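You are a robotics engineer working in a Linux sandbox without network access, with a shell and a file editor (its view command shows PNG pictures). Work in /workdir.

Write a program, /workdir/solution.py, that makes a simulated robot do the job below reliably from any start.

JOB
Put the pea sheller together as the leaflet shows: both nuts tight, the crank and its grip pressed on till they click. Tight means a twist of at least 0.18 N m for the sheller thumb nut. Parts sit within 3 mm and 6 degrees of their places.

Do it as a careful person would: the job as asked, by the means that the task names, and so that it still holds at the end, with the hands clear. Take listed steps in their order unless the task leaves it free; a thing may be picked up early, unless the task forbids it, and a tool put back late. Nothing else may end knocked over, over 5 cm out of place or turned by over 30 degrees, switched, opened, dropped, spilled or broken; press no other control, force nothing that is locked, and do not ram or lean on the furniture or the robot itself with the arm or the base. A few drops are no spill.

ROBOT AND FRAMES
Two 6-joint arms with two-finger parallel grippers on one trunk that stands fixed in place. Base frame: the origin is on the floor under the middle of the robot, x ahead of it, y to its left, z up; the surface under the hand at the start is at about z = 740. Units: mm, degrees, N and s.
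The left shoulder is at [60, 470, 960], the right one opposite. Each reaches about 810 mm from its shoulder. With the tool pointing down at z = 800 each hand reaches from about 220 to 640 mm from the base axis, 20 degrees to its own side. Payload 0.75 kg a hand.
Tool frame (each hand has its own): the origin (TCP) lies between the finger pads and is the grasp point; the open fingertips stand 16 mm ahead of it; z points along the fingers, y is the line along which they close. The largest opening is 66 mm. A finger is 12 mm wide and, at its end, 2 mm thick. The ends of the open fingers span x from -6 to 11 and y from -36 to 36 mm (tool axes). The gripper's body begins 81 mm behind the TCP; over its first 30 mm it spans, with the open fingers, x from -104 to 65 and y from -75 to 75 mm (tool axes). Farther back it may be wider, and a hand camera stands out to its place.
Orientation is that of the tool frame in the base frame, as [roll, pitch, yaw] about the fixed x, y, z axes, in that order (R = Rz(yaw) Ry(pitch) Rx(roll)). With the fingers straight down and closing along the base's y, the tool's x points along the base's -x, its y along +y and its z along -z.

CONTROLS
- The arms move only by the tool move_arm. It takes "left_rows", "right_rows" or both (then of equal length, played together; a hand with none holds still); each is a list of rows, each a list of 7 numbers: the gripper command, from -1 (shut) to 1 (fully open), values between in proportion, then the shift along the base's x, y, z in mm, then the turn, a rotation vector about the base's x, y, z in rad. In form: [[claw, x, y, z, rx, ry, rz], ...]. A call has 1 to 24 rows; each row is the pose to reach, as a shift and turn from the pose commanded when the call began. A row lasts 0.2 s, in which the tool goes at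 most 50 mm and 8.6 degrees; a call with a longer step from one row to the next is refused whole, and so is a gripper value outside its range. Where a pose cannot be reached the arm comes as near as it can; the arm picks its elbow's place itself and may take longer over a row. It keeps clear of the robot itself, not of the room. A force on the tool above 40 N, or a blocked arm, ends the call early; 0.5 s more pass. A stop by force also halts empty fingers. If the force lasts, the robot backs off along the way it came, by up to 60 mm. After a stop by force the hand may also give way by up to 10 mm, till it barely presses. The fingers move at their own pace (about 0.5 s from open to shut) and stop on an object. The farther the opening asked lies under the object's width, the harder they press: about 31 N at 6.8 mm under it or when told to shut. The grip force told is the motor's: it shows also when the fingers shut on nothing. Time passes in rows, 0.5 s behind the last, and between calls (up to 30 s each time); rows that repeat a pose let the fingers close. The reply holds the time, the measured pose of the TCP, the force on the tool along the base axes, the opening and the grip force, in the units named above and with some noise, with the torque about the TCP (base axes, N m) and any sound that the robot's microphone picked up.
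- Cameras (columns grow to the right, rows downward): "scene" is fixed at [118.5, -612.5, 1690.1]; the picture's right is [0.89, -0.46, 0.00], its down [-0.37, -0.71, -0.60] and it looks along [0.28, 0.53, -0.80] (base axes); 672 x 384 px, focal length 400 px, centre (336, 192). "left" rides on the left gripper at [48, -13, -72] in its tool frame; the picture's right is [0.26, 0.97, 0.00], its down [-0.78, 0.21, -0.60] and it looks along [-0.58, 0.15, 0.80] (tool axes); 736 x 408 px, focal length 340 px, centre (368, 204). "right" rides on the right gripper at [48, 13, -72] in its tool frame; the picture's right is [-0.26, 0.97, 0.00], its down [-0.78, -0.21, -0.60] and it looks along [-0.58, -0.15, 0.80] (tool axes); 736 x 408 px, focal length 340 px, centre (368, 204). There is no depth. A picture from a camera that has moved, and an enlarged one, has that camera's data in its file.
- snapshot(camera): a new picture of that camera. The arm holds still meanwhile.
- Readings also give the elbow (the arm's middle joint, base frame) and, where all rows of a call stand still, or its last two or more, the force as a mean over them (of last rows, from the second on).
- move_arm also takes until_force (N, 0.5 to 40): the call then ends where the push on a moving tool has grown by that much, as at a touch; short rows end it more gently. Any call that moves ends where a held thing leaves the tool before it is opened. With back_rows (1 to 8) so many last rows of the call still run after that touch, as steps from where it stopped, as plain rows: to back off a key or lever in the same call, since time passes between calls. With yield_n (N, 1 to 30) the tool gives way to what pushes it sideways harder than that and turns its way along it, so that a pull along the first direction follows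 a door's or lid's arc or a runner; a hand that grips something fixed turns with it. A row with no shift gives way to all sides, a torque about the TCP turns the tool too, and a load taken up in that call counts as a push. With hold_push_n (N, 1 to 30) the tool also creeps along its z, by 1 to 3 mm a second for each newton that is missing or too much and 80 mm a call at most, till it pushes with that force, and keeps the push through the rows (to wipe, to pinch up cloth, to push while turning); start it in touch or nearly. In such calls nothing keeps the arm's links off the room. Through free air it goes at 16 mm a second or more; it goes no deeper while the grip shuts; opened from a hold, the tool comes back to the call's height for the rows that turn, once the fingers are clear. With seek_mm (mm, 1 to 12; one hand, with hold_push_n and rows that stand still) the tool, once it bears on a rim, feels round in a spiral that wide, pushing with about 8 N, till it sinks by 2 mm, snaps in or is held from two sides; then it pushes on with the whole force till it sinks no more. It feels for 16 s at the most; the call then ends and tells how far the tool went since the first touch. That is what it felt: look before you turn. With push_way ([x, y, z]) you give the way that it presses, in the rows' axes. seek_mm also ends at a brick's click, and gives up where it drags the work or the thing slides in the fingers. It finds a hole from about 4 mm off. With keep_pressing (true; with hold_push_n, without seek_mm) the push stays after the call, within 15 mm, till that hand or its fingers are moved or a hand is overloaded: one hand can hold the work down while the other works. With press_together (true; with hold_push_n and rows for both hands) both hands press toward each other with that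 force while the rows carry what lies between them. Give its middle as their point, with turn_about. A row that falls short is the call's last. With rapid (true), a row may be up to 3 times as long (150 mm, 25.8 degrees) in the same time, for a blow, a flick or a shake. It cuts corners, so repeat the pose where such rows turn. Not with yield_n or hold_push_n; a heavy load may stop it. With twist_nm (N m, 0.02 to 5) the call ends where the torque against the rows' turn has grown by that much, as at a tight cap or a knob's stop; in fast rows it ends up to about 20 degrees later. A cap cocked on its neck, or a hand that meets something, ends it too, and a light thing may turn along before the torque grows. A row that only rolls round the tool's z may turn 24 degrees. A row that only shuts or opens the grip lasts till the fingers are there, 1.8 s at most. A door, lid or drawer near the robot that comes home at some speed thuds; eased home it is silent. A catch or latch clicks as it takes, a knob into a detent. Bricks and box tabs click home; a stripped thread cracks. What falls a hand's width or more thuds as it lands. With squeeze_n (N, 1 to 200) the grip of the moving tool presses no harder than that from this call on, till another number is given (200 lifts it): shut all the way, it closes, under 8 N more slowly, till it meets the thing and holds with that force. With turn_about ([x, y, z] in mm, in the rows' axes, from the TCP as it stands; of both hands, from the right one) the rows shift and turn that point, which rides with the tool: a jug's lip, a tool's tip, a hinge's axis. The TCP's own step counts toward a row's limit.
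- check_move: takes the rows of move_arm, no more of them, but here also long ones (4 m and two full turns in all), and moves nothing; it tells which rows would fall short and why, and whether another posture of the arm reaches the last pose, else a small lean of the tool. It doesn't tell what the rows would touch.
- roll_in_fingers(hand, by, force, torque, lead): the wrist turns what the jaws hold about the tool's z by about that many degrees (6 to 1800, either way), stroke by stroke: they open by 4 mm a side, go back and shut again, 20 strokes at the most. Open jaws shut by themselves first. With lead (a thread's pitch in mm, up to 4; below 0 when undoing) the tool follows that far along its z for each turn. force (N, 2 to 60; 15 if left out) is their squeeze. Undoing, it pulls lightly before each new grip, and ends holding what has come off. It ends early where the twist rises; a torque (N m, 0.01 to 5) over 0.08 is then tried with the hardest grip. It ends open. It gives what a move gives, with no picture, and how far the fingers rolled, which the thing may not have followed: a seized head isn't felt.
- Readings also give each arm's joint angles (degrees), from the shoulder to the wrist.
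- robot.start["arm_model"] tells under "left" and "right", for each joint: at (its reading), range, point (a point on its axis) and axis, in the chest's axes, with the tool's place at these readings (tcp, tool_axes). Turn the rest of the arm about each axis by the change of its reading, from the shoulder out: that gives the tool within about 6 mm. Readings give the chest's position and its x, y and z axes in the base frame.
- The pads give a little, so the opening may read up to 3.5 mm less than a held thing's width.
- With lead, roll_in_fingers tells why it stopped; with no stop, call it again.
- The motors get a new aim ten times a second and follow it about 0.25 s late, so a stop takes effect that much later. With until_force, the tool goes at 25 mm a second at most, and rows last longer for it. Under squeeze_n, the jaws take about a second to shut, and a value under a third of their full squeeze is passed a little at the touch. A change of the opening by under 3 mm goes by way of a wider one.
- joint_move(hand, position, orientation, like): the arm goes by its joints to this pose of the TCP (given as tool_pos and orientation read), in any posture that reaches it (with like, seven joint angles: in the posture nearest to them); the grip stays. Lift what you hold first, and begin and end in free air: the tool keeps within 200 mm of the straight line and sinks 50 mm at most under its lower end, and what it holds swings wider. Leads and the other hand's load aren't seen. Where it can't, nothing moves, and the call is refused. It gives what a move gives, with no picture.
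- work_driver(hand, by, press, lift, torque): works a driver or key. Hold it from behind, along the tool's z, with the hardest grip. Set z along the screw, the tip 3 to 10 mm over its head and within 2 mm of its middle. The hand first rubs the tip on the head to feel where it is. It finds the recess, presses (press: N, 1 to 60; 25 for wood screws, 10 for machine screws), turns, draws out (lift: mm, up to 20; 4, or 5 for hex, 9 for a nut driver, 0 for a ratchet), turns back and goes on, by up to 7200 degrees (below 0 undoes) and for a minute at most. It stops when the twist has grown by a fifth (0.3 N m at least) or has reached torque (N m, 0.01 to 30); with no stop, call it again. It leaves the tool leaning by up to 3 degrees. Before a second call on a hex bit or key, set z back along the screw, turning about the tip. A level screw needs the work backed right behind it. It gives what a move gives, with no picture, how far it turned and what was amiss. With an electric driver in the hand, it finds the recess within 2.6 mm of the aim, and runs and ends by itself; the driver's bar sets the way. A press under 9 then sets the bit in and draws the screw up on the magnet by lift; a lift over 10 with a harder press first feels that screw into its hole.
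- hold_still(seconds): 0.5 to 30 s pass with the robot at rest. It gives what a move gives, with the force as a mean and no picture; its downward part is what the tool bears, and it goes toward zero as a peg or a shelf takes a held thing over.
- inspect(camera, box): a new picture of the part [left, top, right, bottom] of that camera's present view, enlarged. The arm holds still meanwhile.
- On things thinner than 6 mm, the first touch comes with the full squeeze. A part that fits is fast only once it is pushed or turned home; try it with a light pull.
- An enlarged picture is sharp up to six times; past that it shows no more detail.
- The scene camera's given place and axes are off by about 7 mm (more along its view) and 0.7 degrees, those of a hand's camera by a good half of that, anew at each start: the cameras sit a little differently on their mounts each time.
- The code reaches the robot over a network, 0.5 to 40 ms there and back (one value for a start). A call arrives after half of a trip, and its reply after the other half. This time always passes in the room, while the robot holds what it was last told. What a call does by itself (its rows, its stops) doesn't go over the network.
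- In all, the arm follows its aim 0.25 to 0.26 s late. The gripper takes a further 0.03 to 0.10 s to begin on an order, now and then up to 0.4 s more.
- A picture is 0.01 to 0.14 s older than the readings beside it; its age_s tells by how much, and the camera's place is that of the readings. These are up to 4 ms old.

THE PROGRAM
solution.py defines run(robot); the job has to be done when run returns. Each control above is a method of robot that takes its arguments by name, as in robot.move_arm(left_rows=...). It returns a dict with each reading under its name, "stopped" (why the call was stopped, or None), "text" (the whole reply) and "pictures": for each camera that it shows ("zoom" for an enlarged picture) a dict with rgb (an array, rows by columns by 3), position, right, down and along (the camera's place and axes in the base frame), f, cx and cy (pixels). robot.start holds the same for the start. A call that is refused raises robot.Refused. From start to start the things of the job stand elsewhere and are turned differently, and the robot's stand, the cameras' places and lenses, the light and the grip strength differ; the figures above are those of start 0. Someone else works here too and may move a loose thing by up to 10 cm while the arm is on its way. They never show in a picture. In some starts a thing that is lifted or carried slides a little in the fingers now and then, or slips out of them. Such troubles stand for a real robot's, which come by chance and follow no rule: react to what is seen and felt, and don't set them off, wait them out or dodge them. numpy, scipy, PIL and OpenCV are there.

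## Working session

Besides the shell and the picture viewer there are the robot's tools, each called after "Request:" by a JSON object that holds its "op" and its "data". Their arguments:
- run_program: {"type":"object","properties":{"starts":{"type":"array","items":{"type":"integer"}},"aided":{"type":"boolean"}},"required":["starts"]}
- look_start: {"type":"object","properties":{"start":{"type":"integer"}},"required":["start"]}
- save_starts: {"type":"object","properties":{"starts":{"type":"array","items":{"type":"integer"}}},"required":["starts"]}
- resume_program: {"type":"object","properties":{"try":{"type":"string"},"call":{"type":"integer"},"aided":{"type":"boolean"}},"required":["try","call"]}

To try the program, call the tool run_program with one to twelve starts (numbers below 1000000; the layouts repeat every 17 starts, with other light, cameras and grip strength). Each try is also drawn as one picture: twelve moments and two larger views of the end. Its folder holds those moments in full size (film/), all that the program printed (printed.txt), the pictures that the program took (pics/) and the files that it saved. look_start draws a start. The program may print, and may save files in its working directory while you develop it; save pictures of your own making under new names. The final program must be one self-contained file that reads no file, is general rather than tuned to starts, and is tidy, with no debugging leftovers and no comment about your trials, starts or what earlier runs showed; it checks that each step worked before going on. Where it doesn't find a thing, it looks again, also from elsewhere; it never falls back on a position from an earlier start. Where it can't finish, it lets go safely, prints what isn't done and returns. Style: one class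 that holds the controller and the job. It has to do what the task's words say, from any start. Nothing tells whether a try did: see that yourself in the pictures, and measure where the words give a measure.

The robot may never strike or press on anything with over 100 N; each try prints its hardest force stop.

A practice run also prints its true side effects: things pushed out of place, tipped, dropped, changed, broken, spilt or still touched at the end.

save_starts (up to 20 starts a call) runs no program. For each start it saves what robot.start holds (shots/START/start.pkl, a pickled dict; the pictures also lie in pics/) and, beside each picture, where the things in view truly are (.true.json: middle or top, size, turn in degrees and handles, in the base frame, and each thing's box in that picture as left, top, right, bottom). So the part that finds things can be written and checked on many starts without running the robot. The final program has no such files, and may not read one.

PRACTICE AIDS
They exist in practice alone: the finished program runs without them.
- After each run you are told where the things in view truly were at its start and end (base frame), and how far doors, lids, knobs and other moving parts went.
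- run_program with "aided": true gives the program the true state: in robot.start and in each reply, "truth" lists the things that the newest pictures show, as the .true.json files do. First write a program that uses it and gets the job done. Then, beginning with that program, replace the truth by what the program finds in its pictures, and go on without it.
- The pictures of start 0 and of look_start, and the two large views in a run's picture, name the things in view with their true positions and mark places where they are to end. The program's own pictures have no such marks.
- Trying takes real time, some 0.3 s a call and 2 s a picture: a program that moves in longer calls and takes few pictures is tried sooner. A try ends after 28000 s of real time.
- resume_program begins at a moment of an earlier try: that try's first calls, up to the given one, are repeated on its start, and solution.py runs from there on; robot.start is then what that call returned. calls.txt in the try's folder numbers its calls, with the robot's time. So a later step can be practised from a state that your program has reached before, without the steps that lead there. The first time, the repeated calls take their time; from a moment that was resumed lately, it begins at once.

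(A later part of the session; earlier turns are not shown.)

```bash
cd /workdir && cat src/i_handle.py
```

```text
    # ------------------------------------------------------------ taking a part and putting it down

    def views_of(self, arm, thing, tool, azimuths):
        """Takes the camera to one view of a part after another; for the first it is turned as in that tool pose, if it can be."""
        rotation, distance = (tool @ arm.mount)[:3, :3], 110 + 1.8 * thing.shape.radius
        for more in (0, 40, 80):
            eye = thing.centre - rotation @ unit((0, -0.23, 1)) * (distance + more)
            joints = arm.inverse(pose(eye, rotation) @ inv(arm.mount))
            if (arm.slack(joints) > 1 and self.clearance(arm, joints)[0] > 12
                    and (thing.seat is not None or self.obscured(thing, eye) < 0.2)):
                self.travel(arm, joints)
                yield
                break
        else:
            if self.lookout(arm, thing.centre, distance + 70, thing=thing):
                yield
        for azimuth in azimuths:
            if self.lookout(arm, thing.centre, distance + 50, 35, azimuth * arm.side, thing):
                yield

    def lose(self, thing, point):
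        """Forgets where a part lies, but notes where to look for it first."""
        self.things.remove(thing)
        self.haunts.append(np.r_[point[:2], self.table])

    def prepare(self, thing, **wishes):
        """Plans a part's next move, and plans it again on a close look with the hand that is to take it."""
        plan = self.plan(thing, **wishes)
        for _ in range(3):
            arm, before = plan.arm, thing.centre
            self.park(self.other(arm))
            self.fingers(arm, OPENING)
            if not any(self.examine(thing, self.close_up(arm, thing)) for _ in self.views_of(arm, thing, plan.tool, [-60])):
                self.lose(thing, before)
                raise Setback("the %s isn't where it was" % thing.kind.name)
            plan = self.plan(thing, **wishes)
            if plan.arm is arm and np.linalg.norm(thing.centre - before) < 15:
                return plan
        self.park(self.other(plan.arm))
        return plan

    def reach_in(self, arm, tool):
        """Takes the open fingers the last way to a tool pose; tells whether they got there."""
        self.straight(arm, tool @ pose((0, 0, -22)), 0.3)
        self.settle(arm, tool @ pose((0, 0, -22)), way=tool[:3, 2], across=1.2, along=3, degrees=2)
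        self.straight(arm, tool, 0.15, free=False)
        return (np.linalg.norm((arm.tool - tool)[:3, 3]) < 7.5
                and self.settle(arm, tool, across=1.5, along=1.2, degrees=2.5, tries=5))

    def back_off(self, arm):
        """Draws the hand back along the fingers, as far as the arm allows."""
        path = arm.trace(self.between(arm.tool, arm.tool @ pose((0, 0, -STANDOFF)), 4), arm.joints)
        if len(path):
            self.follow(arm, path, 0.25, free=False)

    def pick(self, thing, plan):
        arm, tool, width = plan.arm, plan.tool, plan.grasp.width
        joints = arm.inverse(tool)
        gap = next((gap for gap in (7, 5.5) if self.clearance(arm, joints, width + 2 * gap, [thing], True)[0] > 3), 4)
        self.fingers(arm, width + 2 * gap)
        self.travel(arm, arm.inverse(tool @ pose((0, 0, -STANDOFF))))
        hold = inv(tool) @ thing.pose
        view = self.close_up(arm, thing)
        fit = view.fit(thing.shape, thing.pose, thing.covariance + spread(0.5, 0.8), self.screens(thing))
        if fit.length > 40 and fit.score < 0.3:
            raise Setback("the %s has moved" % thing.kind.name)
        if fit.score > 0.45:
            ray = thing.centre - view.eye
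            thing.pose = shifted(fit.pose, 0.5 * ray * (thing.centre - apply(fit.pose, thing.shape.centre))[2] / ray[2])
        tool = thing.pose @ inv(hold)
        if not self.reach_in(arm, tool):
            self.back_off(arm)
            raise Setback("the fingers met something on the way to the " + thing.kind.name)
        arm.hold = inv(nudge(np.eye(4), offset(tool, arm.tool) * (0, 1, 0, 1, 0, 1))) @ hold
        self.fingers(arm, 0)
        if abs(arm.width + 0.8 - width) > min(3.5, 0.6 * width):
            self.fingers(arm, width + 2 * gap)
            self.back_off(arm)
            raise Setback("the fingers didn't close on the %s as they should" % thing.kind.name)
        arm.load, arm.pinched = thing, arm.width
        self.straight(arm, shifted(tool, 30 * Z), 0.25, free=False)

    def gauge(self, arm):
        """Measures how the part sits in the fingers, in which it may have slid or turned."""
        thing, pad = arm.load, pose((3.5, 0, 10))
        self.check_load(arm)
        thing.pose = arm.tool @ arm.hold
        view, others = self.close_up(arm, thing), self.bodies()
        tool = view.fingers[0][1]
        about, firm = adjoint(inv(arm.hold) @ pad), 0.25 if thing.kind.vague else 1
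        snug, slid = (about @ spread(firm * np.array(degrees), mm) @ about.T
                      for degrees, mm in (((1.2, 3, 1.5), (1.2, 0.4, 1.2)), ((1.5, 8, 2), (3, 0.4, 3))))
        best = first = view.fit(thing.shape, tool @ arm.hold, snug, others, rounds=12)
        slips = list(itertools.product((0, -4, 4), (0, -4, 4, 8)))
        for enough, shifts, turns, search in ((0.75, slips, (0, -12, 12), (2.5, 9)), (0.65, slips[:1], range(-60, 61, 5), (6, 15)),
                                              (0.45, slips, (-25, 25, -40, 40, -55, 55), (2.5, 9))):
            for (x, z), degrees in itertools.product(shifts, turns) if best.score < (0.38 if thing.kind.vague else enough) else ():
                guess = tool @ pad @ pose((x, 0, z), turn(Y, firm * degrees)) @ inv(pad) @ arm.hold
                fit = view.fit(thing.shape, guess, slid, others, None, *search)
                if fit.score > max(best.score, first.score + 0.1) and fit.length > 0.5 * first.length:
                    best = fit
        if best.score < 0.3:
            raise Setback("the %s isn't seen in the fingers as it should be" % thing.kind.name)
        arm.hold = inv(tool) @ best.pose
        return best

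    def check_load(self, arm):
        """Notices by the opening that the part has slipped out."""
        if arm.width < max(0.4 * arm.pinched, arm.pinched - 12):
            thing, arm.load = arm.load, None
            self.lose(thing, arm.tool[:3, 3])
            raise Setback("the %s has left the fingers" % thing.kind.name)

    def easiest(self, arm, place, twins, exit, gap):
        """Of those twins, the one in which the load is best set down at a place."""
        costs = self.rate(arm, arm.load, place @ twins @ inv(arm.hold), arm.width, exit, gap, 1.5)
        if not np.isfinite(costs).any():
            raise Setback("as it is held, the %s can't be set down there" % arm.load.kind.name)
        return twins[costs.argmin()]

    def bring(self, arm, place, exit, gap):
        """Carries the load to where it is lined up with a place; gives the twin that it is to take there."""
        self.gauge(arm)
        twin = self.easiest(arm, place, arm.load.kind.twins, exit, gap)
        self.travel(arm, arm.inverse(shifted(place @ twin @ inv(arm.hold), exit)), 0.8)
        self.check_load(arm)
        return twin

    def push(self, arm, tool, way, most):
        """Moves to a tool pose and, where the hand falls short, aims up to most mm beyond; gives what is lacking."""
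        self.straight(arm, tool, 0.12, free=False)
        beyond = 0.0
        while (short := (tool - arm.tool)[:3, 3] @ way) > 1 and beyond < most:
            beyond = min(beyond + max(short, 2), most)
            self.follow(arm, arm.inverse(shifted(tool, beyond * way)), 0.12, free=False)
        return short

    def release(self, arm, gap):
        thing = arm.load
        self.check_load(arm)
        self.relax(arm)
        thing.pose, thing.covariance, thing.view = arm.tool @ arm.hold, spread(3, 2), None
        arm.load = None
        self.fingers(arm, arm.width + 1 + 2 * gap)
        self.back_off(arm)

    def put_down(self, arm, place):
        twin = self.bring(arm, place, 30 * Z, 4)
        self.gauge(arm)
        tool = place @ twin @ inv(arm.hold)
        self.straight(arm, shifted(tool, 8 * Z), 0.3)
        self.settle(arm, shifted(tool, 8 * Z), across=2.5, along=2, degrees=2, tries=3)
        if self.push(arm, shifted(tool, -1.0 * Z), -Z, 2) > 8.5:
            self.straight(arm, shifted(tool, 30 * Z), 0.25, free=False)
            raise Setback("something lies where the %s was to go" % arm.load.kind.name)
        self.release(arm, 4)

    def set_aside(self, arm):
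        """Puts the load down wherever that is easiest; if it can't be measured in the hand, by feel."""
        thing = arm.load
        for up in thing.kind.ups:
            try:
                self.gauge(arm)
                places = self.spots(thing, up)
                costs = self.strain(arm, places[:, None] @ thing.kind.twins @ inv(arm.hold))[0].min(1)
                costs += np.linalg.norm(places[:, :3, 3] - arm.tool[:3, 3], axis=1) / 150
                for place in places[np.argsort(costs)[:12]]:
                    if np.isfinite(self.rate(arm, thing, place @ thing.kind.twins @ inv(arm.hold), arm.width, 30 * Z, 4)).any():
                        return self.put_down(arm, place)
            except Setback:
                if arm.load is None:
                    return
        cells = self.cells()
        cells = cells[(cells[:, 0] > self.top[0, 0] + 60) & (np.abs(cells[:, 1] - self.frame[1, 3]) < 450)]
        tools = np.array([pose(cell + Z * (thing.shape.radius + 50), np.diag([-1., 1, -1])) for cell in cells])
        space = self.room(cells[:, None] + 15 * Z, np.zeros(1), self.bodies() + [self.furniture[arm.name + " rim"]], 100)
        tool = tools[np.argmin(self.strain(arm, tools)[0] - space / 5)]
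        self.travel(arm, arm.inverse(tool))
        for height in np.arange(tool[2, 3], self.ground(tool[:3, 3]) + 15, -6):
            if self.push(arm, shifted(tool, (height - tool[2, 3]) * Z), -Z, 2) > 3.5:
                break
        self.release(arm, 8)
        self.lose(thing, tool[:3, 3])

    # ------------------------------------------------------------ setting a part in its seat

    def feed(self, arm, tool, way, stages):
        """Moves the load to so many mm before a tool pose, stage by stage, circling lightly wherever it bears."""
        around = swing(Z, way)
        for left in stages:
            goal = shifted(tool, -way * left)
            short = self.push(arm, goal, way, 2)
            lenient = left == stages[-1] != stages[0] and arm.load.kind not in ROLLERS
            for radius in (2,) if lenient else (2, 3, 4):
                if short > 2.8:
                    circle = [shifted(goal, way + around @ turn(Z, a) @ X * radius) for a in range(0, 361, 30)]
                    self.follow(arm, arm.inverse(np.array(circle + [goal])), 0.15, free=False)
                    short = (goal - arm.tool)[:3, 3] @ way
            self.check_load(arm)
            if short > (5.5 if lenient else 2.8):
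                return False
        return True

    def line_up(self, arm, tool, spot, way):
        self.straight(arm, tool, 0.25)
        self.settle(arm, tool, spot, way, degrees=np.clip(35 / arm.load.shape.radius, 0.5, 1.2))

    def hook_in(self, arm, place):
        """Lowers a roller's collars between the forks, whose mouth it meets at that place; tells whether they are in.

        One end goes first and presses its fork outward, which makes room for the other."""
        along, across, held = self.frame[:3, 0], self.frame[:3, 1], arm.hold
        ways = [np.array([pose(place[:3, 3] + end * shift * along + height * Z, turn(across, end * tilt) @ place[:3, :3]) @ inv(held)
                          for tilt, shift, height in ((7, -3, 12), (7, -3, 0), (7, 3.5, 0), (0, 3.5, -8))]) for end in (1, -1)]
        above, *tools = min(ways, key=lambda tools: np.minimum(self.rate(arm, arm.load, tools, arm.width, 0 * Z, 0, 4), 99).sum())
        self.line_up(arm, above, held[:3, 3], -Z)
        if not self.feed(arm, tools[0], -Z, [0]):
            return False
        path = [tool for start, end in itertools.pairwise(tools) for tool in self.between(start, end, 2)]
        self.follow(arm, arm.inverse(np.array(path)), 0.12, free=False)
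        self.gauge(arm)
        return angle(held[:3, 2], arm.hold[:3, 2]) < 4.2

    def withdraw(self, arm, seat):
        """Draws the load straight back, if it is at its seat; if it sticks, it is left there."""
        thing, way = arm.load, self.frame[:3, :3] @ seat.way
        left = apply(self.frame @ seat.place, thing.shape.centre) - apply(arm.tool @ arm.hold, thing.shape.centre)
        if np.linalg.norm(left) < seat.lift - 4:
            self.relax(arm)
            for tool in self.between(arm.tool, shifted(arm.tool, -way * (seat.lift - left @ way)), 12):
                if self.push(arm, tool, -way, 3) > 7:
                    self.release(arm, 2.5)
                    raise Setback("the %s is stuck" % thing.kind.name)

    def insert(self, arm, seat):
        """Lines the load up with its seat, as one camera sees both, and feeds it in; gives the tool pose that seats it."""
        stages = [left for left in seat.mouth - np.array([6, 13, 30, 50, 68]) if left > seat.proud + 3] + [seat.proud - 0.5]
        twin, held = self.bring(arm, self.frame @ seat.place, self.exit(seat), 2.5), arm.hold
        for _ in range(5):
            seen = self.check_frame(arm)
            if seat.kind is GRIP:
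                self.sight_crank(arm, seen)
            self.gauge(arm)
            place, way = seen @ seat.place @ twin, seen[:3, :3] @ seat.way
            if np.degrees(np.linalg.norm(offset(held, arm.hold)[:3])) > 5:
                self.easiest(arm, seen @ seat.place, twin[None], self.exit(seat), 2.5)
            tool = place @ inv(arm.hold)
            if seat.kind not in ROLLERS:
                self.line_up(arm, shifted(tool, -way * (seat.mouth + 5)), (arm.hold @ inv(twin))[:3, 3], way)
            if (seat.kind not in ROLLERS or self.hook_in(arm, shifted(place, -way * seat.mouth))) and self.feed(arm, tool, way, stages):
                return tool
            self.withdraw(arm, seat)
        raise Setback("the %s won't go into its seat" % seat.kind.name)

    def misfit(self, arm, seat):
        """Fits a part at its seat in a new picture; gives the fit and how far off it is, as a twist in the seat's axes."""
        thing = seat.thing
        seen = self.check_frame(arm)
        if seat.kind in (CRANK, GRIP):
            self.sight_crank(arm, seen)
        way = np.r_[0, 0, 0, seat.way @ seat.place[:3, :3]]
        place = nudge(seen @ seat.place, -seat.height * way)
        view, others = self.close_up(arm, thing), self.bodies([thing])
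        best = first = view.fit(thing.shape, place, spread(2, 1) + 9 * np.outer(way, way), others, reach=3, rounds=12)
        for high in np.arange(4, seat.mouth + 5, 4) if first.score < 0.6 else ():
            fit = view.fit(thing.shape, nudge(place, -high * way), spread(5, 2), others, reach=3, rounds=12)
            if fit.score > max(best.score, first.score + 0.15) and fit.length > 0.5 * first.length:
                best = fit
        return best, offset(place, best.pose)

    def verify(self, seat):
        """Looks, if need be from several sides, whether a part sits in its seat; if not, it counts as loose again."""
        thing = seat.thing
        thing.pose = self.frame @ seat.place
        arm, fits = self.nearest(thing.pose), [Fit(thing.pose)]
        for _ in self.views_of(arm, thing, arm.tool, (-100, 20, 170)):
            fit, error = self.misfit(arm, seat)
            turned, moved = np.linalg.norm(error[:3]), np.linalg.norm(error[3:])
            if fit.score > 0.42 and moved < 4.5 and np.degrees(turned) < 6 and moved + turned * thing.shape.radius < 6.5:
                return
            fits.append(fit)
        best = max(fits, key=lambda fit: fit.score)
        thing.seat, seat.thing = None, None
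        thing.pose, thing.covariance, thing.view = best.pose, spread(3, 2), None
        if best.score < 0.42:
            self.lose(thing, thing.centre)
        raise Setback("the %s doesn't sit in its seat" % seat.kind.name)
```

```bash
cd /workdir && cat src/e_arm.py src/f_plan.py
```

```text
# ---------------------------------------------------------------- the controller and the job

STANDOFF = 40.0
TIGHT, STROKE, NUT_OPENING = 0.22, 310.0, 40.0
Plan = collections.namedtuple("Plan", "arm grasp tool spot")


class Setback(Exception):
    """A step did not go as planned."""


class PeaSheller:
    """Moves the arms, keeps track of the things on the table, and does the job."""

    def __init__(self, robot):
        self.robot = robot
        self.arms = [Arm(name, robot.start) for name in ("left", "right")]
        self.frame = None
        self.things, self.haunts, self.mishaps = [], [], []
        self.top = np.array([(240, -650), (790, 750)])
        self.furniture = {"stand": (Shape(box((-300, 190), (-600, 600), (600, 850)), 100), pose()),
                          "wall": (Shape(box((-300, 1100), (0, 300), (600, 1600)), 100), pose((0, 570, 0))),
                          "unknown": (Shape(box((175, 1100), (-800, 800), (700, 800))
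                                            + box((660, 1100), (-400, 600), (800, 1080)), 100), pose())}
        each_arm = np.r_[1, 0.5, 0.8, 2, 2, 3, np.radians([0.4, 0.4, 0.4]), 3, 3, 5, 2, 2, 1.5]
        self.doubt = np.diag(np.r_[each_arm, each_arm, 0.001, 0.001, 0, 0, 0, 1] ** 2)
        self.steps = leaflet_steps()
        self.reply, self.snapped = robot.start, False

    # ------------------------------------------------------------ moving

    def call(self, control, **arguments):
        try:
            self.reply = getattr(self.robot, control)(**arguments)
        except self.robot.Refused as refusal:
            raise Setback("a move was refused: %s" % refusal)
        self.snapped |= "snap" in str(self.reply.get("heard"))
        for arm in self.arms:
            arm.read(self.reply)
        return self.reply

    def follow(self, arm, path, pace=1.0, free=True, **options):
        """Runs along joint positions; free tells that the hand is in free air all the way."""
        path, first = np.atleast_2d(path), arm.joints
        aims, ways = arm.aims(path)
        self.play({arm: aims}, pace, **options)
        if free and not arm.pressed:
            moved = arm.joints - first
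            arm.learn_sag(np.where(np.abs(path - first).max(0) > 2, ways, np.sign(moved) * (np.abs(moved) > JERKINESS)))

    def play(self, paths, pace=1.0, **options):
        """Sends paths of joint aims, one for each arm named, as rows of even length."""
        paths = {arm: np.vstack([arm.aim, aims]) for arm, aims in paths.items()}
        efforts = []
        for arm, aims in paths.items():
            if np.isnan(aims).any():
                raise Setback("the way leads out of the arm's reach")
            tools = arm.forward(aims)
            cosines = (np.einsum("nij,nij->n", tools[1:, :3, :3], tools[:-1, :3, :3]) - 1) / 2
            efforts += [np.linalg.norm(np.diff(tools[:, :3, 3], axis=0), axis=1) / 45,
                        np.degrees(np.arccos(np.clip(cosines, -1, 1))) / 7.8, np.abs(np.diff(aims, axis=0)).max(1) / 9]
        done = np.r_[0, np.cumsum(np.max(efforts, axis=0) / pace + 1e-9)]
        marks = np.linspace(0, done[-1], 1 + int(np.ceil(done[-1])))[1:]
        for chunk in np.array_split(marks, int(np.ceil(len(marks) / 24))):
            rows = {}
            for arm, aims in paths.items():
                steps = np.array([np.interp(chunk, done, column) for column in aims.T]).T
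                origin, arm.aim = arm.forward(arm.aim), steps[-1]
                rows[arm.name + "_rows"] = [[arm.claw, *(tool[:3, 3] - origin[:3, 3]), *rotvec(tool[:3, :3] @ origin[:3, :3].T)]
                                            for tool in arm.forward(steps)]
            if self.call("move_arm", **rows, **options)["stopped"] or "out of reach" in self.reply["text"]:
                for arm in paths:
                    arm.halted()
                raise Setback("the arm was stopped: %s" % (self.reply["stopped"] or "out of reach"))

    def relax(self, *arms, lean=0.0):
        """Takes all push off the hands, so that they stay put; with lean they would sooner sink than rise."""
        self.play({arm: arm.told_joints + arm.lead(arm.told_joints, lean * np.eye(6)[1]) for arm in arms}, 0.3)

    @staticmethod
    def between(start, end, step=8.0):
        """Poses on the straight way from one pose to another."""
        shift, twist = end[:3, 3] - start[:3, 3], rotvec(end[:3, :3] @ start[:3, :3].T)
        count = 1 + int(max(np.linalg.norm(shift) / step, np.degrees(np.linalg.norm(twist)) / 2.5))
        return [pose(start[:3, 3] + s * shift, rot(s * twist) @ start[:3, :3]) for s in np.linspace(0, 1, count + 1)[1:]]

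    @staticmethod
    def sweep(*corners):
        """Joint positions on the way through the given ones."""
        return np.vstack([np.linspace(a, b, 2 + int(np.abs(b - a).max() / 2))[1:] for a, b in zip(corners, corners[1:])])

    def straight(self, arm, tool, pace=1.0, free=True, **options):
        tools = self.between(arm.tool, tool)
        path = arm.trace(tools, arm.joints)
        if len(path) < max(len(tools) - 1, 1):
            raise Setback("the arm can't follow a straight way")
        self.follow(arm, path, pace, free, **options)

    def roll(self, arm, degrees, step=23.0, sink=0.0, **options):
        """Turns the hand about its own axis while it sinks along it; tells whether something stopped it."""
        command = arm.forward(arm.aim)
        motion = np.r_[sink * command[:3, 2], np.radians(degrees) * command[:3, 2]]
        rows = [[arm.claw, *(share * motion)] for share in np.linspace(0, 1, 1 + int(np.ceil(abs(degrees) / step)))[1:]]
        stopped = self.call("move_arm", **{arm.name + "_rows": rows}, **options)["stopped"]
        arm.aim = arm.inverse(command @ pose((0, 0, sink), turn(Z, degrees)))
        if stopped:
            arm.halted()
        return bool(stopped)

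    def fingers(self, arm, width, **options):
        claw = float(np.clip(2 * width / OPENING - 1, -1, 1))
        if claw != arm.claw:
            arm.claw = claw
            self.call("move_arm", **{arm.name + "_rows": [[claw, 0, 0, 0, 0, 0, 0]]}, **options)

    # ------------------------------------------------------------ looking

    def look(self, arm, point=None, field=None):
        """A picture from a hand; with point and field, enlarged to show that many mm round the point."""
        if point is None:
            picture = self.robot.snapshot(camera=arm.name)["pictures"][arm.name]
        else:
            whole = View(self.robot.start["pictures"][arm.name], arm.tool @ arm.mount)
            half = whole.size / 2 * np.clip(field * whole.scale(point) / whole.size[1], 1 / 6, 1)
            middle = np.clip(whole.project(point), half, whole.size - half)
            corners = [int(round(v)) for v in (*(middle - half), *(middle + half))]
            picture = self.robot.inspect(camera=arm.name, box=corners)["pictures"]["zoom"]
        return self.view(arm, picture)

    def view(self, arm, picture):
        arm.match(shifted(arm.told_camera(picture), -arm.told_bias) @ inv(arm.told_mount))
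        view = View(picture, arm.tool @ arm.mount, arm.wood)
        view.fingers = [(finger_shape(round(arm.width, 1)), arm.tool)]
        return view

    def learn(self, sensitivity, noise, belief, fit):
        """Kalman update of joint offsets, camera mounts and the frame's pose from one fit."""
        expected = sensitivity @ self.doubt @ sensitivity.T + noise
        gain = self.doubt @ sensitivity.T @ np.linalg.inv(expected)
        change = gain @ offset(belief, fit.pose)
        self.doubt -= gain @ (expected - np.linalg.inv(fit.information + np.linalg.inv(expected))) @ gain.T
        self.doubt = (self.doubt + self.doubt.T) / 2
        for arm in self.arms:
            joints, mount, shoulder = np.split(change[arm.errors], (6, 12))
            arm.offsets, arm.mount, arm.shoulder = arm.offsets + joints, nudge(arm.mount, mount), arm.shoulder + shoulder
        if self.frame is not None:
            self.frame = nudge(self.frame, change[30:])

    def calibrate_mount(self, arm, view):
        """Finds where the camera really sits on the hand, from the fingers in its picture."""
        shape, tool = view.fingers[0]
        sensitivity = np.zeros((6, 36))
        sensitivity[:, arm.errors][:, 6:12] = -adjoint(arm.mount)
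        noise = spread(0.2, 0.25)
        covariance = sensitivity @ self.doubt @ sensitivity.T + noise
        guesses = [view.slide(shape, shifted(tool, depth * view.camera[:3, 2]), 10, fingers=False)[0]
                   for depth in range(-15, 16, 3)]
        fits = [view.fit(shape, guess, covariance, prior=tool, reach=3, rounds=12, fingers=False) for guess in guesses]
        best = max(fits, key=lambda fit: fit.score)
        if best.score > 0.3:
            self.learn(sensitivity, noise, tool, best)
        return best

    def sight_frame(self, arm, view, others=(), guess=None):
        """Fits the frame in a picture and learns from it; gives its pose as seen, or None if it isn't there."""
        from_camera = -adjoint(inv(self.frame) @ view.camera)
        sensitivity = np.zeros((6, 36))
        sensitivity[:, arm.errors] = from_camera @ np.c_[adjoint(inv(arm.mount)) @ arm.jacobian(arm.joints), np.eye(6),
                                                         np.r_[np.zeros((3, 3)), view.camera[:3, :3].T]]
        sensitivity[:, 30:] = np.eye(6)
        noise = from_camera @ spread(0.1, 0.3) @ from_camera.T
        covariance = sensitivity @ self.doubt @ sensitivity.T + noise
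        reach = 3 * np.sqrt(np.trace(covariance[3:, 3:])) if guess is None else 0
        if guess is None:
            guess = self.frame if reach < 3 else view.slide(FRAME.shape, self.frame, reach, others)[0]
        fit = view.fit(FRAME.shape, guess, covariance, others, self.frame, *((2.5, 9) if reach < 8 else (9, 18)))
        if fit.score < (0.3 if len(others) > 3 else 0.4):
            return None
        self.learn(sensitivity, noise, self.frame, fit)
        return arm.tool @ arm.mount @ inv(view.camera) @ fit.pose

    def check_frame(self, arm):
        """The frame's pose as a hand's camera sees it from where it is."""
        view, others = self.look(arm), self.bodies([FRAME])
        others += [] if arm.load is None else [(arm.load.shape, arm.tool @ arm.hold)]
        if view.visible(FRAME.shape, self.frame, others)[3] < 80:
            return self.frame
        for degrees, mm in ((0.2, 0.5), (2, 5)):
            self.doubt_frame(degrees, mm)
            if (seen := self.sight_frame(arm, view, others)) is not None:
                return seen
        raise Setback("the frame isn't where it was")

    def doubt_frame(self, degrees, mm):
        """The frame may have slid on the table."""
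        self.doubt[32:35, 32:35] += np.diag([np.radians(degrees), mm, mm]) ** 2

    def viewpoint(self, arm, point, direction, distance, roll, pixel=(368, 130)):
        """The tool pose from which the camera sees a point along a direction, at that pixel."""
        ray = unit(np.r_[(np.array(pixel) - (368, 204)) / 340, 1])
        level = turn(Z, roll) @ np.diag([-1., 1, -1]) @ arm.mount[:3, :3]
        return pose(point - unit(direction) * distance, swing(level @ ray, direction) @ level) @ inv(arm.mount)

    def settle(self, arm, tool, spot=(0, 0, 10), way=Z, across=0.6, along=1.5, degrees=1.0, tries=6):
        """Corrects in free air till a spot of the hand is where that tool pose puts it.

        Each try moves only those joints that gain more than their jerks are likely to cost."""
        lengthwise = np.outer(way, way)
        weights = np.zeros((6, 6))
        weights[:3, :3] = np.degrees(1) / degrees * np.eye(3)
        weights[3:, 3:] = (lengthwise / along + (np.eye(3) - lengthwise) / across) @ tool[:3, :3]
        weights = weights @ adjoint(pose(-np.asarray(spot, float)))
        for attempt in range(tries + 1):
            gap = weights @ offset(arm.tool, tool)
            miss = max(np.linalg.norm(gap[:3]), np.linalg.norm(gap[3:]))
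            if miss < 1 + 0.05 * attempt or attempt == tries or attempt > 0 and arm.pressed:
                return miss < 2.6
            effect, best = weights @ arm.jacobian(arm.joints), (np.inf, None)
            for chosen in list(itertools.product((0, 1), repeat=6))[1:]:
                some = effect * chosen
                step = np.linalg.solve(some.T @ some + 0.05 * np.eye(6), some.T @ gap)
                cost = np.sum((some @ step - gap) ** 2) + 0.5 * np.sum((some * JERKINESS) ** 2)
                best = min(best, (cost, step), key=lambda pair: pair[0])
            self.follow(arm, arm.joints + best[1], 0.3)

    # ------------------------------------------------------------ keeping clear

    @property
    def table(self):
        return 740.0 if self.frame is None else self.frame[2, 3]

    def bodies(self, without=()):
        """Shape and pose of everything that stands in the way."""
        carried = [arm.load for arm in self.arms]
        known = [(thing.shape, thing.pose if thing.seat is None else self.frame @ thing.seat.place)
                 for thing in self.things if thing not in without and thing not in carried]
        return known + ([] if self.frame is None or FRAME in without else [(FRAME.shape, self.frame)])

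    def screens(self, thing):
        """What may hide a part."""
        return self.bodies([thing]) + [body for name, body in self.furniture.items() if name.endswith("rim")]

    def obscured(self, thing, eye):
        """The share of a part that other things hide from there."""
        points = apply(thing.pose, thing.shape.points[::1 + len(thing.shape.points) // 30])
        points = points + 4 * unit(eye - points)
        return np.any([shape.hides(apply(inv(place), eye), apply(inv(place), points))
                       for shape, place in self.screens(thing)], axis=0).mean()

    @staticmethod
    def arm_balls(arm, joints, width):
        """Centres and radii of balls that cover an arm in each of several postures."""
        chain = arm.chain(joints)
        balls = hand_balls(round(width, 1))
        tool, elbow, wrist = chain[-1], chain[1][:, None, :3, 3], chain[3][:, None, :3, 3]
        centres = balls[:, :3] @ np.swapaxes(tool[:, :3, :3], 1, 2) + tool[:, None, :3, 3]
        forearm = elbow + np.linspace(0, 0.85, 6)[:, None] * (wrist - elbow)
        return np.concatenate([centres, forearm], 1), np.r_[balls[:, 3], np.full(6, 45)]

    @staticmethod
    def room(centres, radii, bodies, enough=30.0):
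        """The least distance from each set of balls to the bodies."""
        least = np.full(len(centres), float(enough))
        centres = centres.astype(np.float32)
        lows, highs = (centres - radii[:, None]).min(1), (centres + radii[:, None]).max(1)
        for shape, place in bodies:
            corners = apply(place, shape.corners)
            near = np.flatnonzero(((lows < corners.max(0) + enough) & (highs > corners.min(0) - enough)).all(1))
            local = (centres[near] - np.float32(place[:3, 3])) @ np.float32(place[:3, :3])
            outside = np.maximum(np.abs(local - np.float32(shape.centre)) - np.float32(shape.high - shape.centre), 0)
            outside = np.sqrt(np.einsum("nki,nki->nk", outside, outside))
            rows, columns = np.nonzero(outside - radii < least[near, None])
            for part in np.array_split(np.arange(len(rows)), 1 + len(rows) // 5000) if len(rows) else ():
                r, c = rows[part], columns[part]
                depth = np.maximum(shape.distance(local[r, c]), np.where(outside[r, c] > 0, outside[r, c], -np.inf))
                np.minimum.at(least, near[r], depth - radii[c])
        return least

    def clearance(self, arm, joints, width=None, without=(), alone=False, enough=30.0):
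        """How far an arm stays from everything in each posture; alone leaves out its load and the other arm."""
        joints = np.atleast_2d(joints)
        centres, radii = self.arm_balls(arm, joints, arm.width if width is None else width)
        if arm.load is not None and not alone:
            points = apply(arm.hold, arm.load.shape.points[::1 + len(arm.load.shape.points) // 200])
            tools = arm.forward(joints)
            centres = np.concatenate([centres, points @ np.swapaxes(tools[:, :3, :3], 1, 2) + tools[:, None, :3, 3]], 1)
            radii = np.r_[radii, np.zeros(len(points))]
        least = self.room(centres, radii, self.bodies(without) + list(self.furniture.values()), enough)
        least = np.minimum(least, (centres[..., 2] - radii).min(1) - self.table)
        other = self.other(arm)
        return least if alone else np.minimum(least, self.apart(centres, radii, other, other.joints[None], other.width) - 15)

    def apart(self, centres, radii, arm, joints, width):
        """The least distance from each set of balls to an arm in one posture, or in one for each set."""
        theirs, their_radii = self.arm_balls(arm, joints, width)
        ours, some = ((r > 3) | (np.arange(len(r)) % 12 == 0) for r in (radii, their_radii))
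        gaps = np.linalg.norm(centres[:, ours, None] - theirs[:, None, some], axis=3)
        return (gaps - radii[ours, None] - their_radii[some]).min((1, 2))

    def other(self, arm):
        return self.arms[arm is self.arms[0]]

    def nearest(self, place):
        return min(self.arms, key=lambda arm: np.linalg.norm((arm.tool - place)[:3, 3]))

    def rise(self, arm, joints, drift):
        """Joint positions that lift the tool with a drift to the side, drawn in toward the shoulder where need be."""
        tool = arm.forward(joints)
        ups, backs = np.arange(10, self.table + 360 - tool[2, 3], 10), np.arange(0, 200, 4)
        tools = np.tile(tool, (len(ups), len(backs), 1, 1))
        tools[..., :3, 3] += np.outer(ups, Z + drift)[:, None] + np.outer(backs, unit((arm.shoulder - tool[:3, 3]) * (1, 1, 0)))
        path = [joints]
        for options in arm.inverse(tools):
            allowed = (arm.slack(options) > min(arm.slack(joints), 0) - 2) & (np.abs(options - path[-1]).max(1) < 12)
            path.append(options[allowed.argmax()] if allowed.any() else path[-1] - (0, 1.2, 0, 0, 0, 0))

    def route(self, arm, goal, wanted=18.0):
        """Joint positions on a clear way to a posture, lifting the hand as far as that needs, and their clearances."""
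        ends = np.array([arm.joints, goal])
        if np.isnan(goal).any():
            raise Setback("the arm doesn't reach there")
        at_ends, random = self.clearance(arm, ends), np.random.default_rng(0)

        def first_clear(paths):
            best = (-np.inf, None, None)
            for path in paths:
                distances = np.linalg.norm(arm.forward(path)[:, None, :3, 3] - arm.forward(ends)[:, :3, 3], axis=2)
                clearances = self.clearance(arm, path, enough=wanted + 1)
                spare = (clearances - np.minimum((at_ends - 1.5 + 0.06 * distances).min(1), wanted)).min()
                best = max(best, (spare, path, clearances), key=lambda entry: entry[0])
                if spare >= 0:
                    break
            return best

        def ways():
            yield self.sweep(*ends)
            drifts = [0 * X] + [turn(Z, a) @ X * slope for slope in (0.3, 0.8) for a in range(0, 360, 45)]
            rises = [first_clear(self.rise(arm, joints, drift) for drift in drifts)[1] for joints in ends]
            for k, height in enumerate([70, 120, 170, 220, 280, 350, *random.uniform(150, 350, 16)]):
                up, down = (rise[:1 + np.count_nonzero(arm.forward(rise[1:])[:, 2, 3] < self.table + height)] for rise in rises)
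                middle = (up[-1] + down[-1]) / 2 + (k > 5) * random.normal((0, -10, 0, 0, 0, 0), (15, 15, 15, 20, 20, 20))
                yield np.vstack([up[1:], self.sweep(up[-1], np.clip(middle, LOWEST, HIGHEST), down[-1]), down[-2::-1]])

        _, path, clearances = first_clear(ways())
        if clearances.min() < min(4, at_ends.min() - 2.5):
            raise Setback("no clear way for the arm")
        return path, clearances

    def travel(self, arm, goal, pace=1.0):
        """Takes an arm to a posture, more slowly where it passes close to something."""
        path, clearances = self.route(arm, goal)
        self.follow(arm, path, np.clip(minimum_filter1d(clearances, 5) / 18, 0.3, pace))

    def park(self, arm):
        """Takes an arm out of the way, over its own side of the table."""
        tool = pose((300, 430 * arm.side, self.table + 290), np.diag([-1., 1, -1]))
        if np.linalg.norm(arm.tool[:3, 3] - tool[:3, 3]) > 40:
            self.travel(arm, arm.inverse(tool))

    def lookout(self, arm, point, distance, slant=25.0, azimuth=None, thing=None):
        """Takes the camera to where it sees a point, and a part that lies there, from about that distance; tells if it could."""
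        rays = [turn(Z, a) @ turn(Y, -s) @ -Z for s in (10, 25, 40, 55) for a in range(0, 360, 30)]
        wishes = [abs(angle(ray, -Z) - slant) if azimuth is None else angle(ray, turn(Z, azimuth) @ turn(Y, -slant) @ -Z)
                  for ray in rays]
        hidden = [0 if thing is None else self.obscured(thing, point - distance * ray) for ray in rays]
        joints = arm.inverse(np.array([self.viewpoint(arm, point, ray, distance, roll) for ray in rays for roll in range(0, 360, 30)]))
        costs = (np.abs(joints - arm.joints) @ (0.3, 0.3, 0.2, 0.2, 0.2, 0.15) + 20 * (joints[:, 4] < 20)
                 + np.repeat(3 * np.array(wishes) + 300 * np.array(hidden), 12))
        for k in [k for k in np.argsort(costs) if arm.slack(joints[k]) > 3][:200]:
            if self.clearance(arm, joints[k])[0] > 25:
                self.travel(arm, joints[k])
                return True
        return False
```

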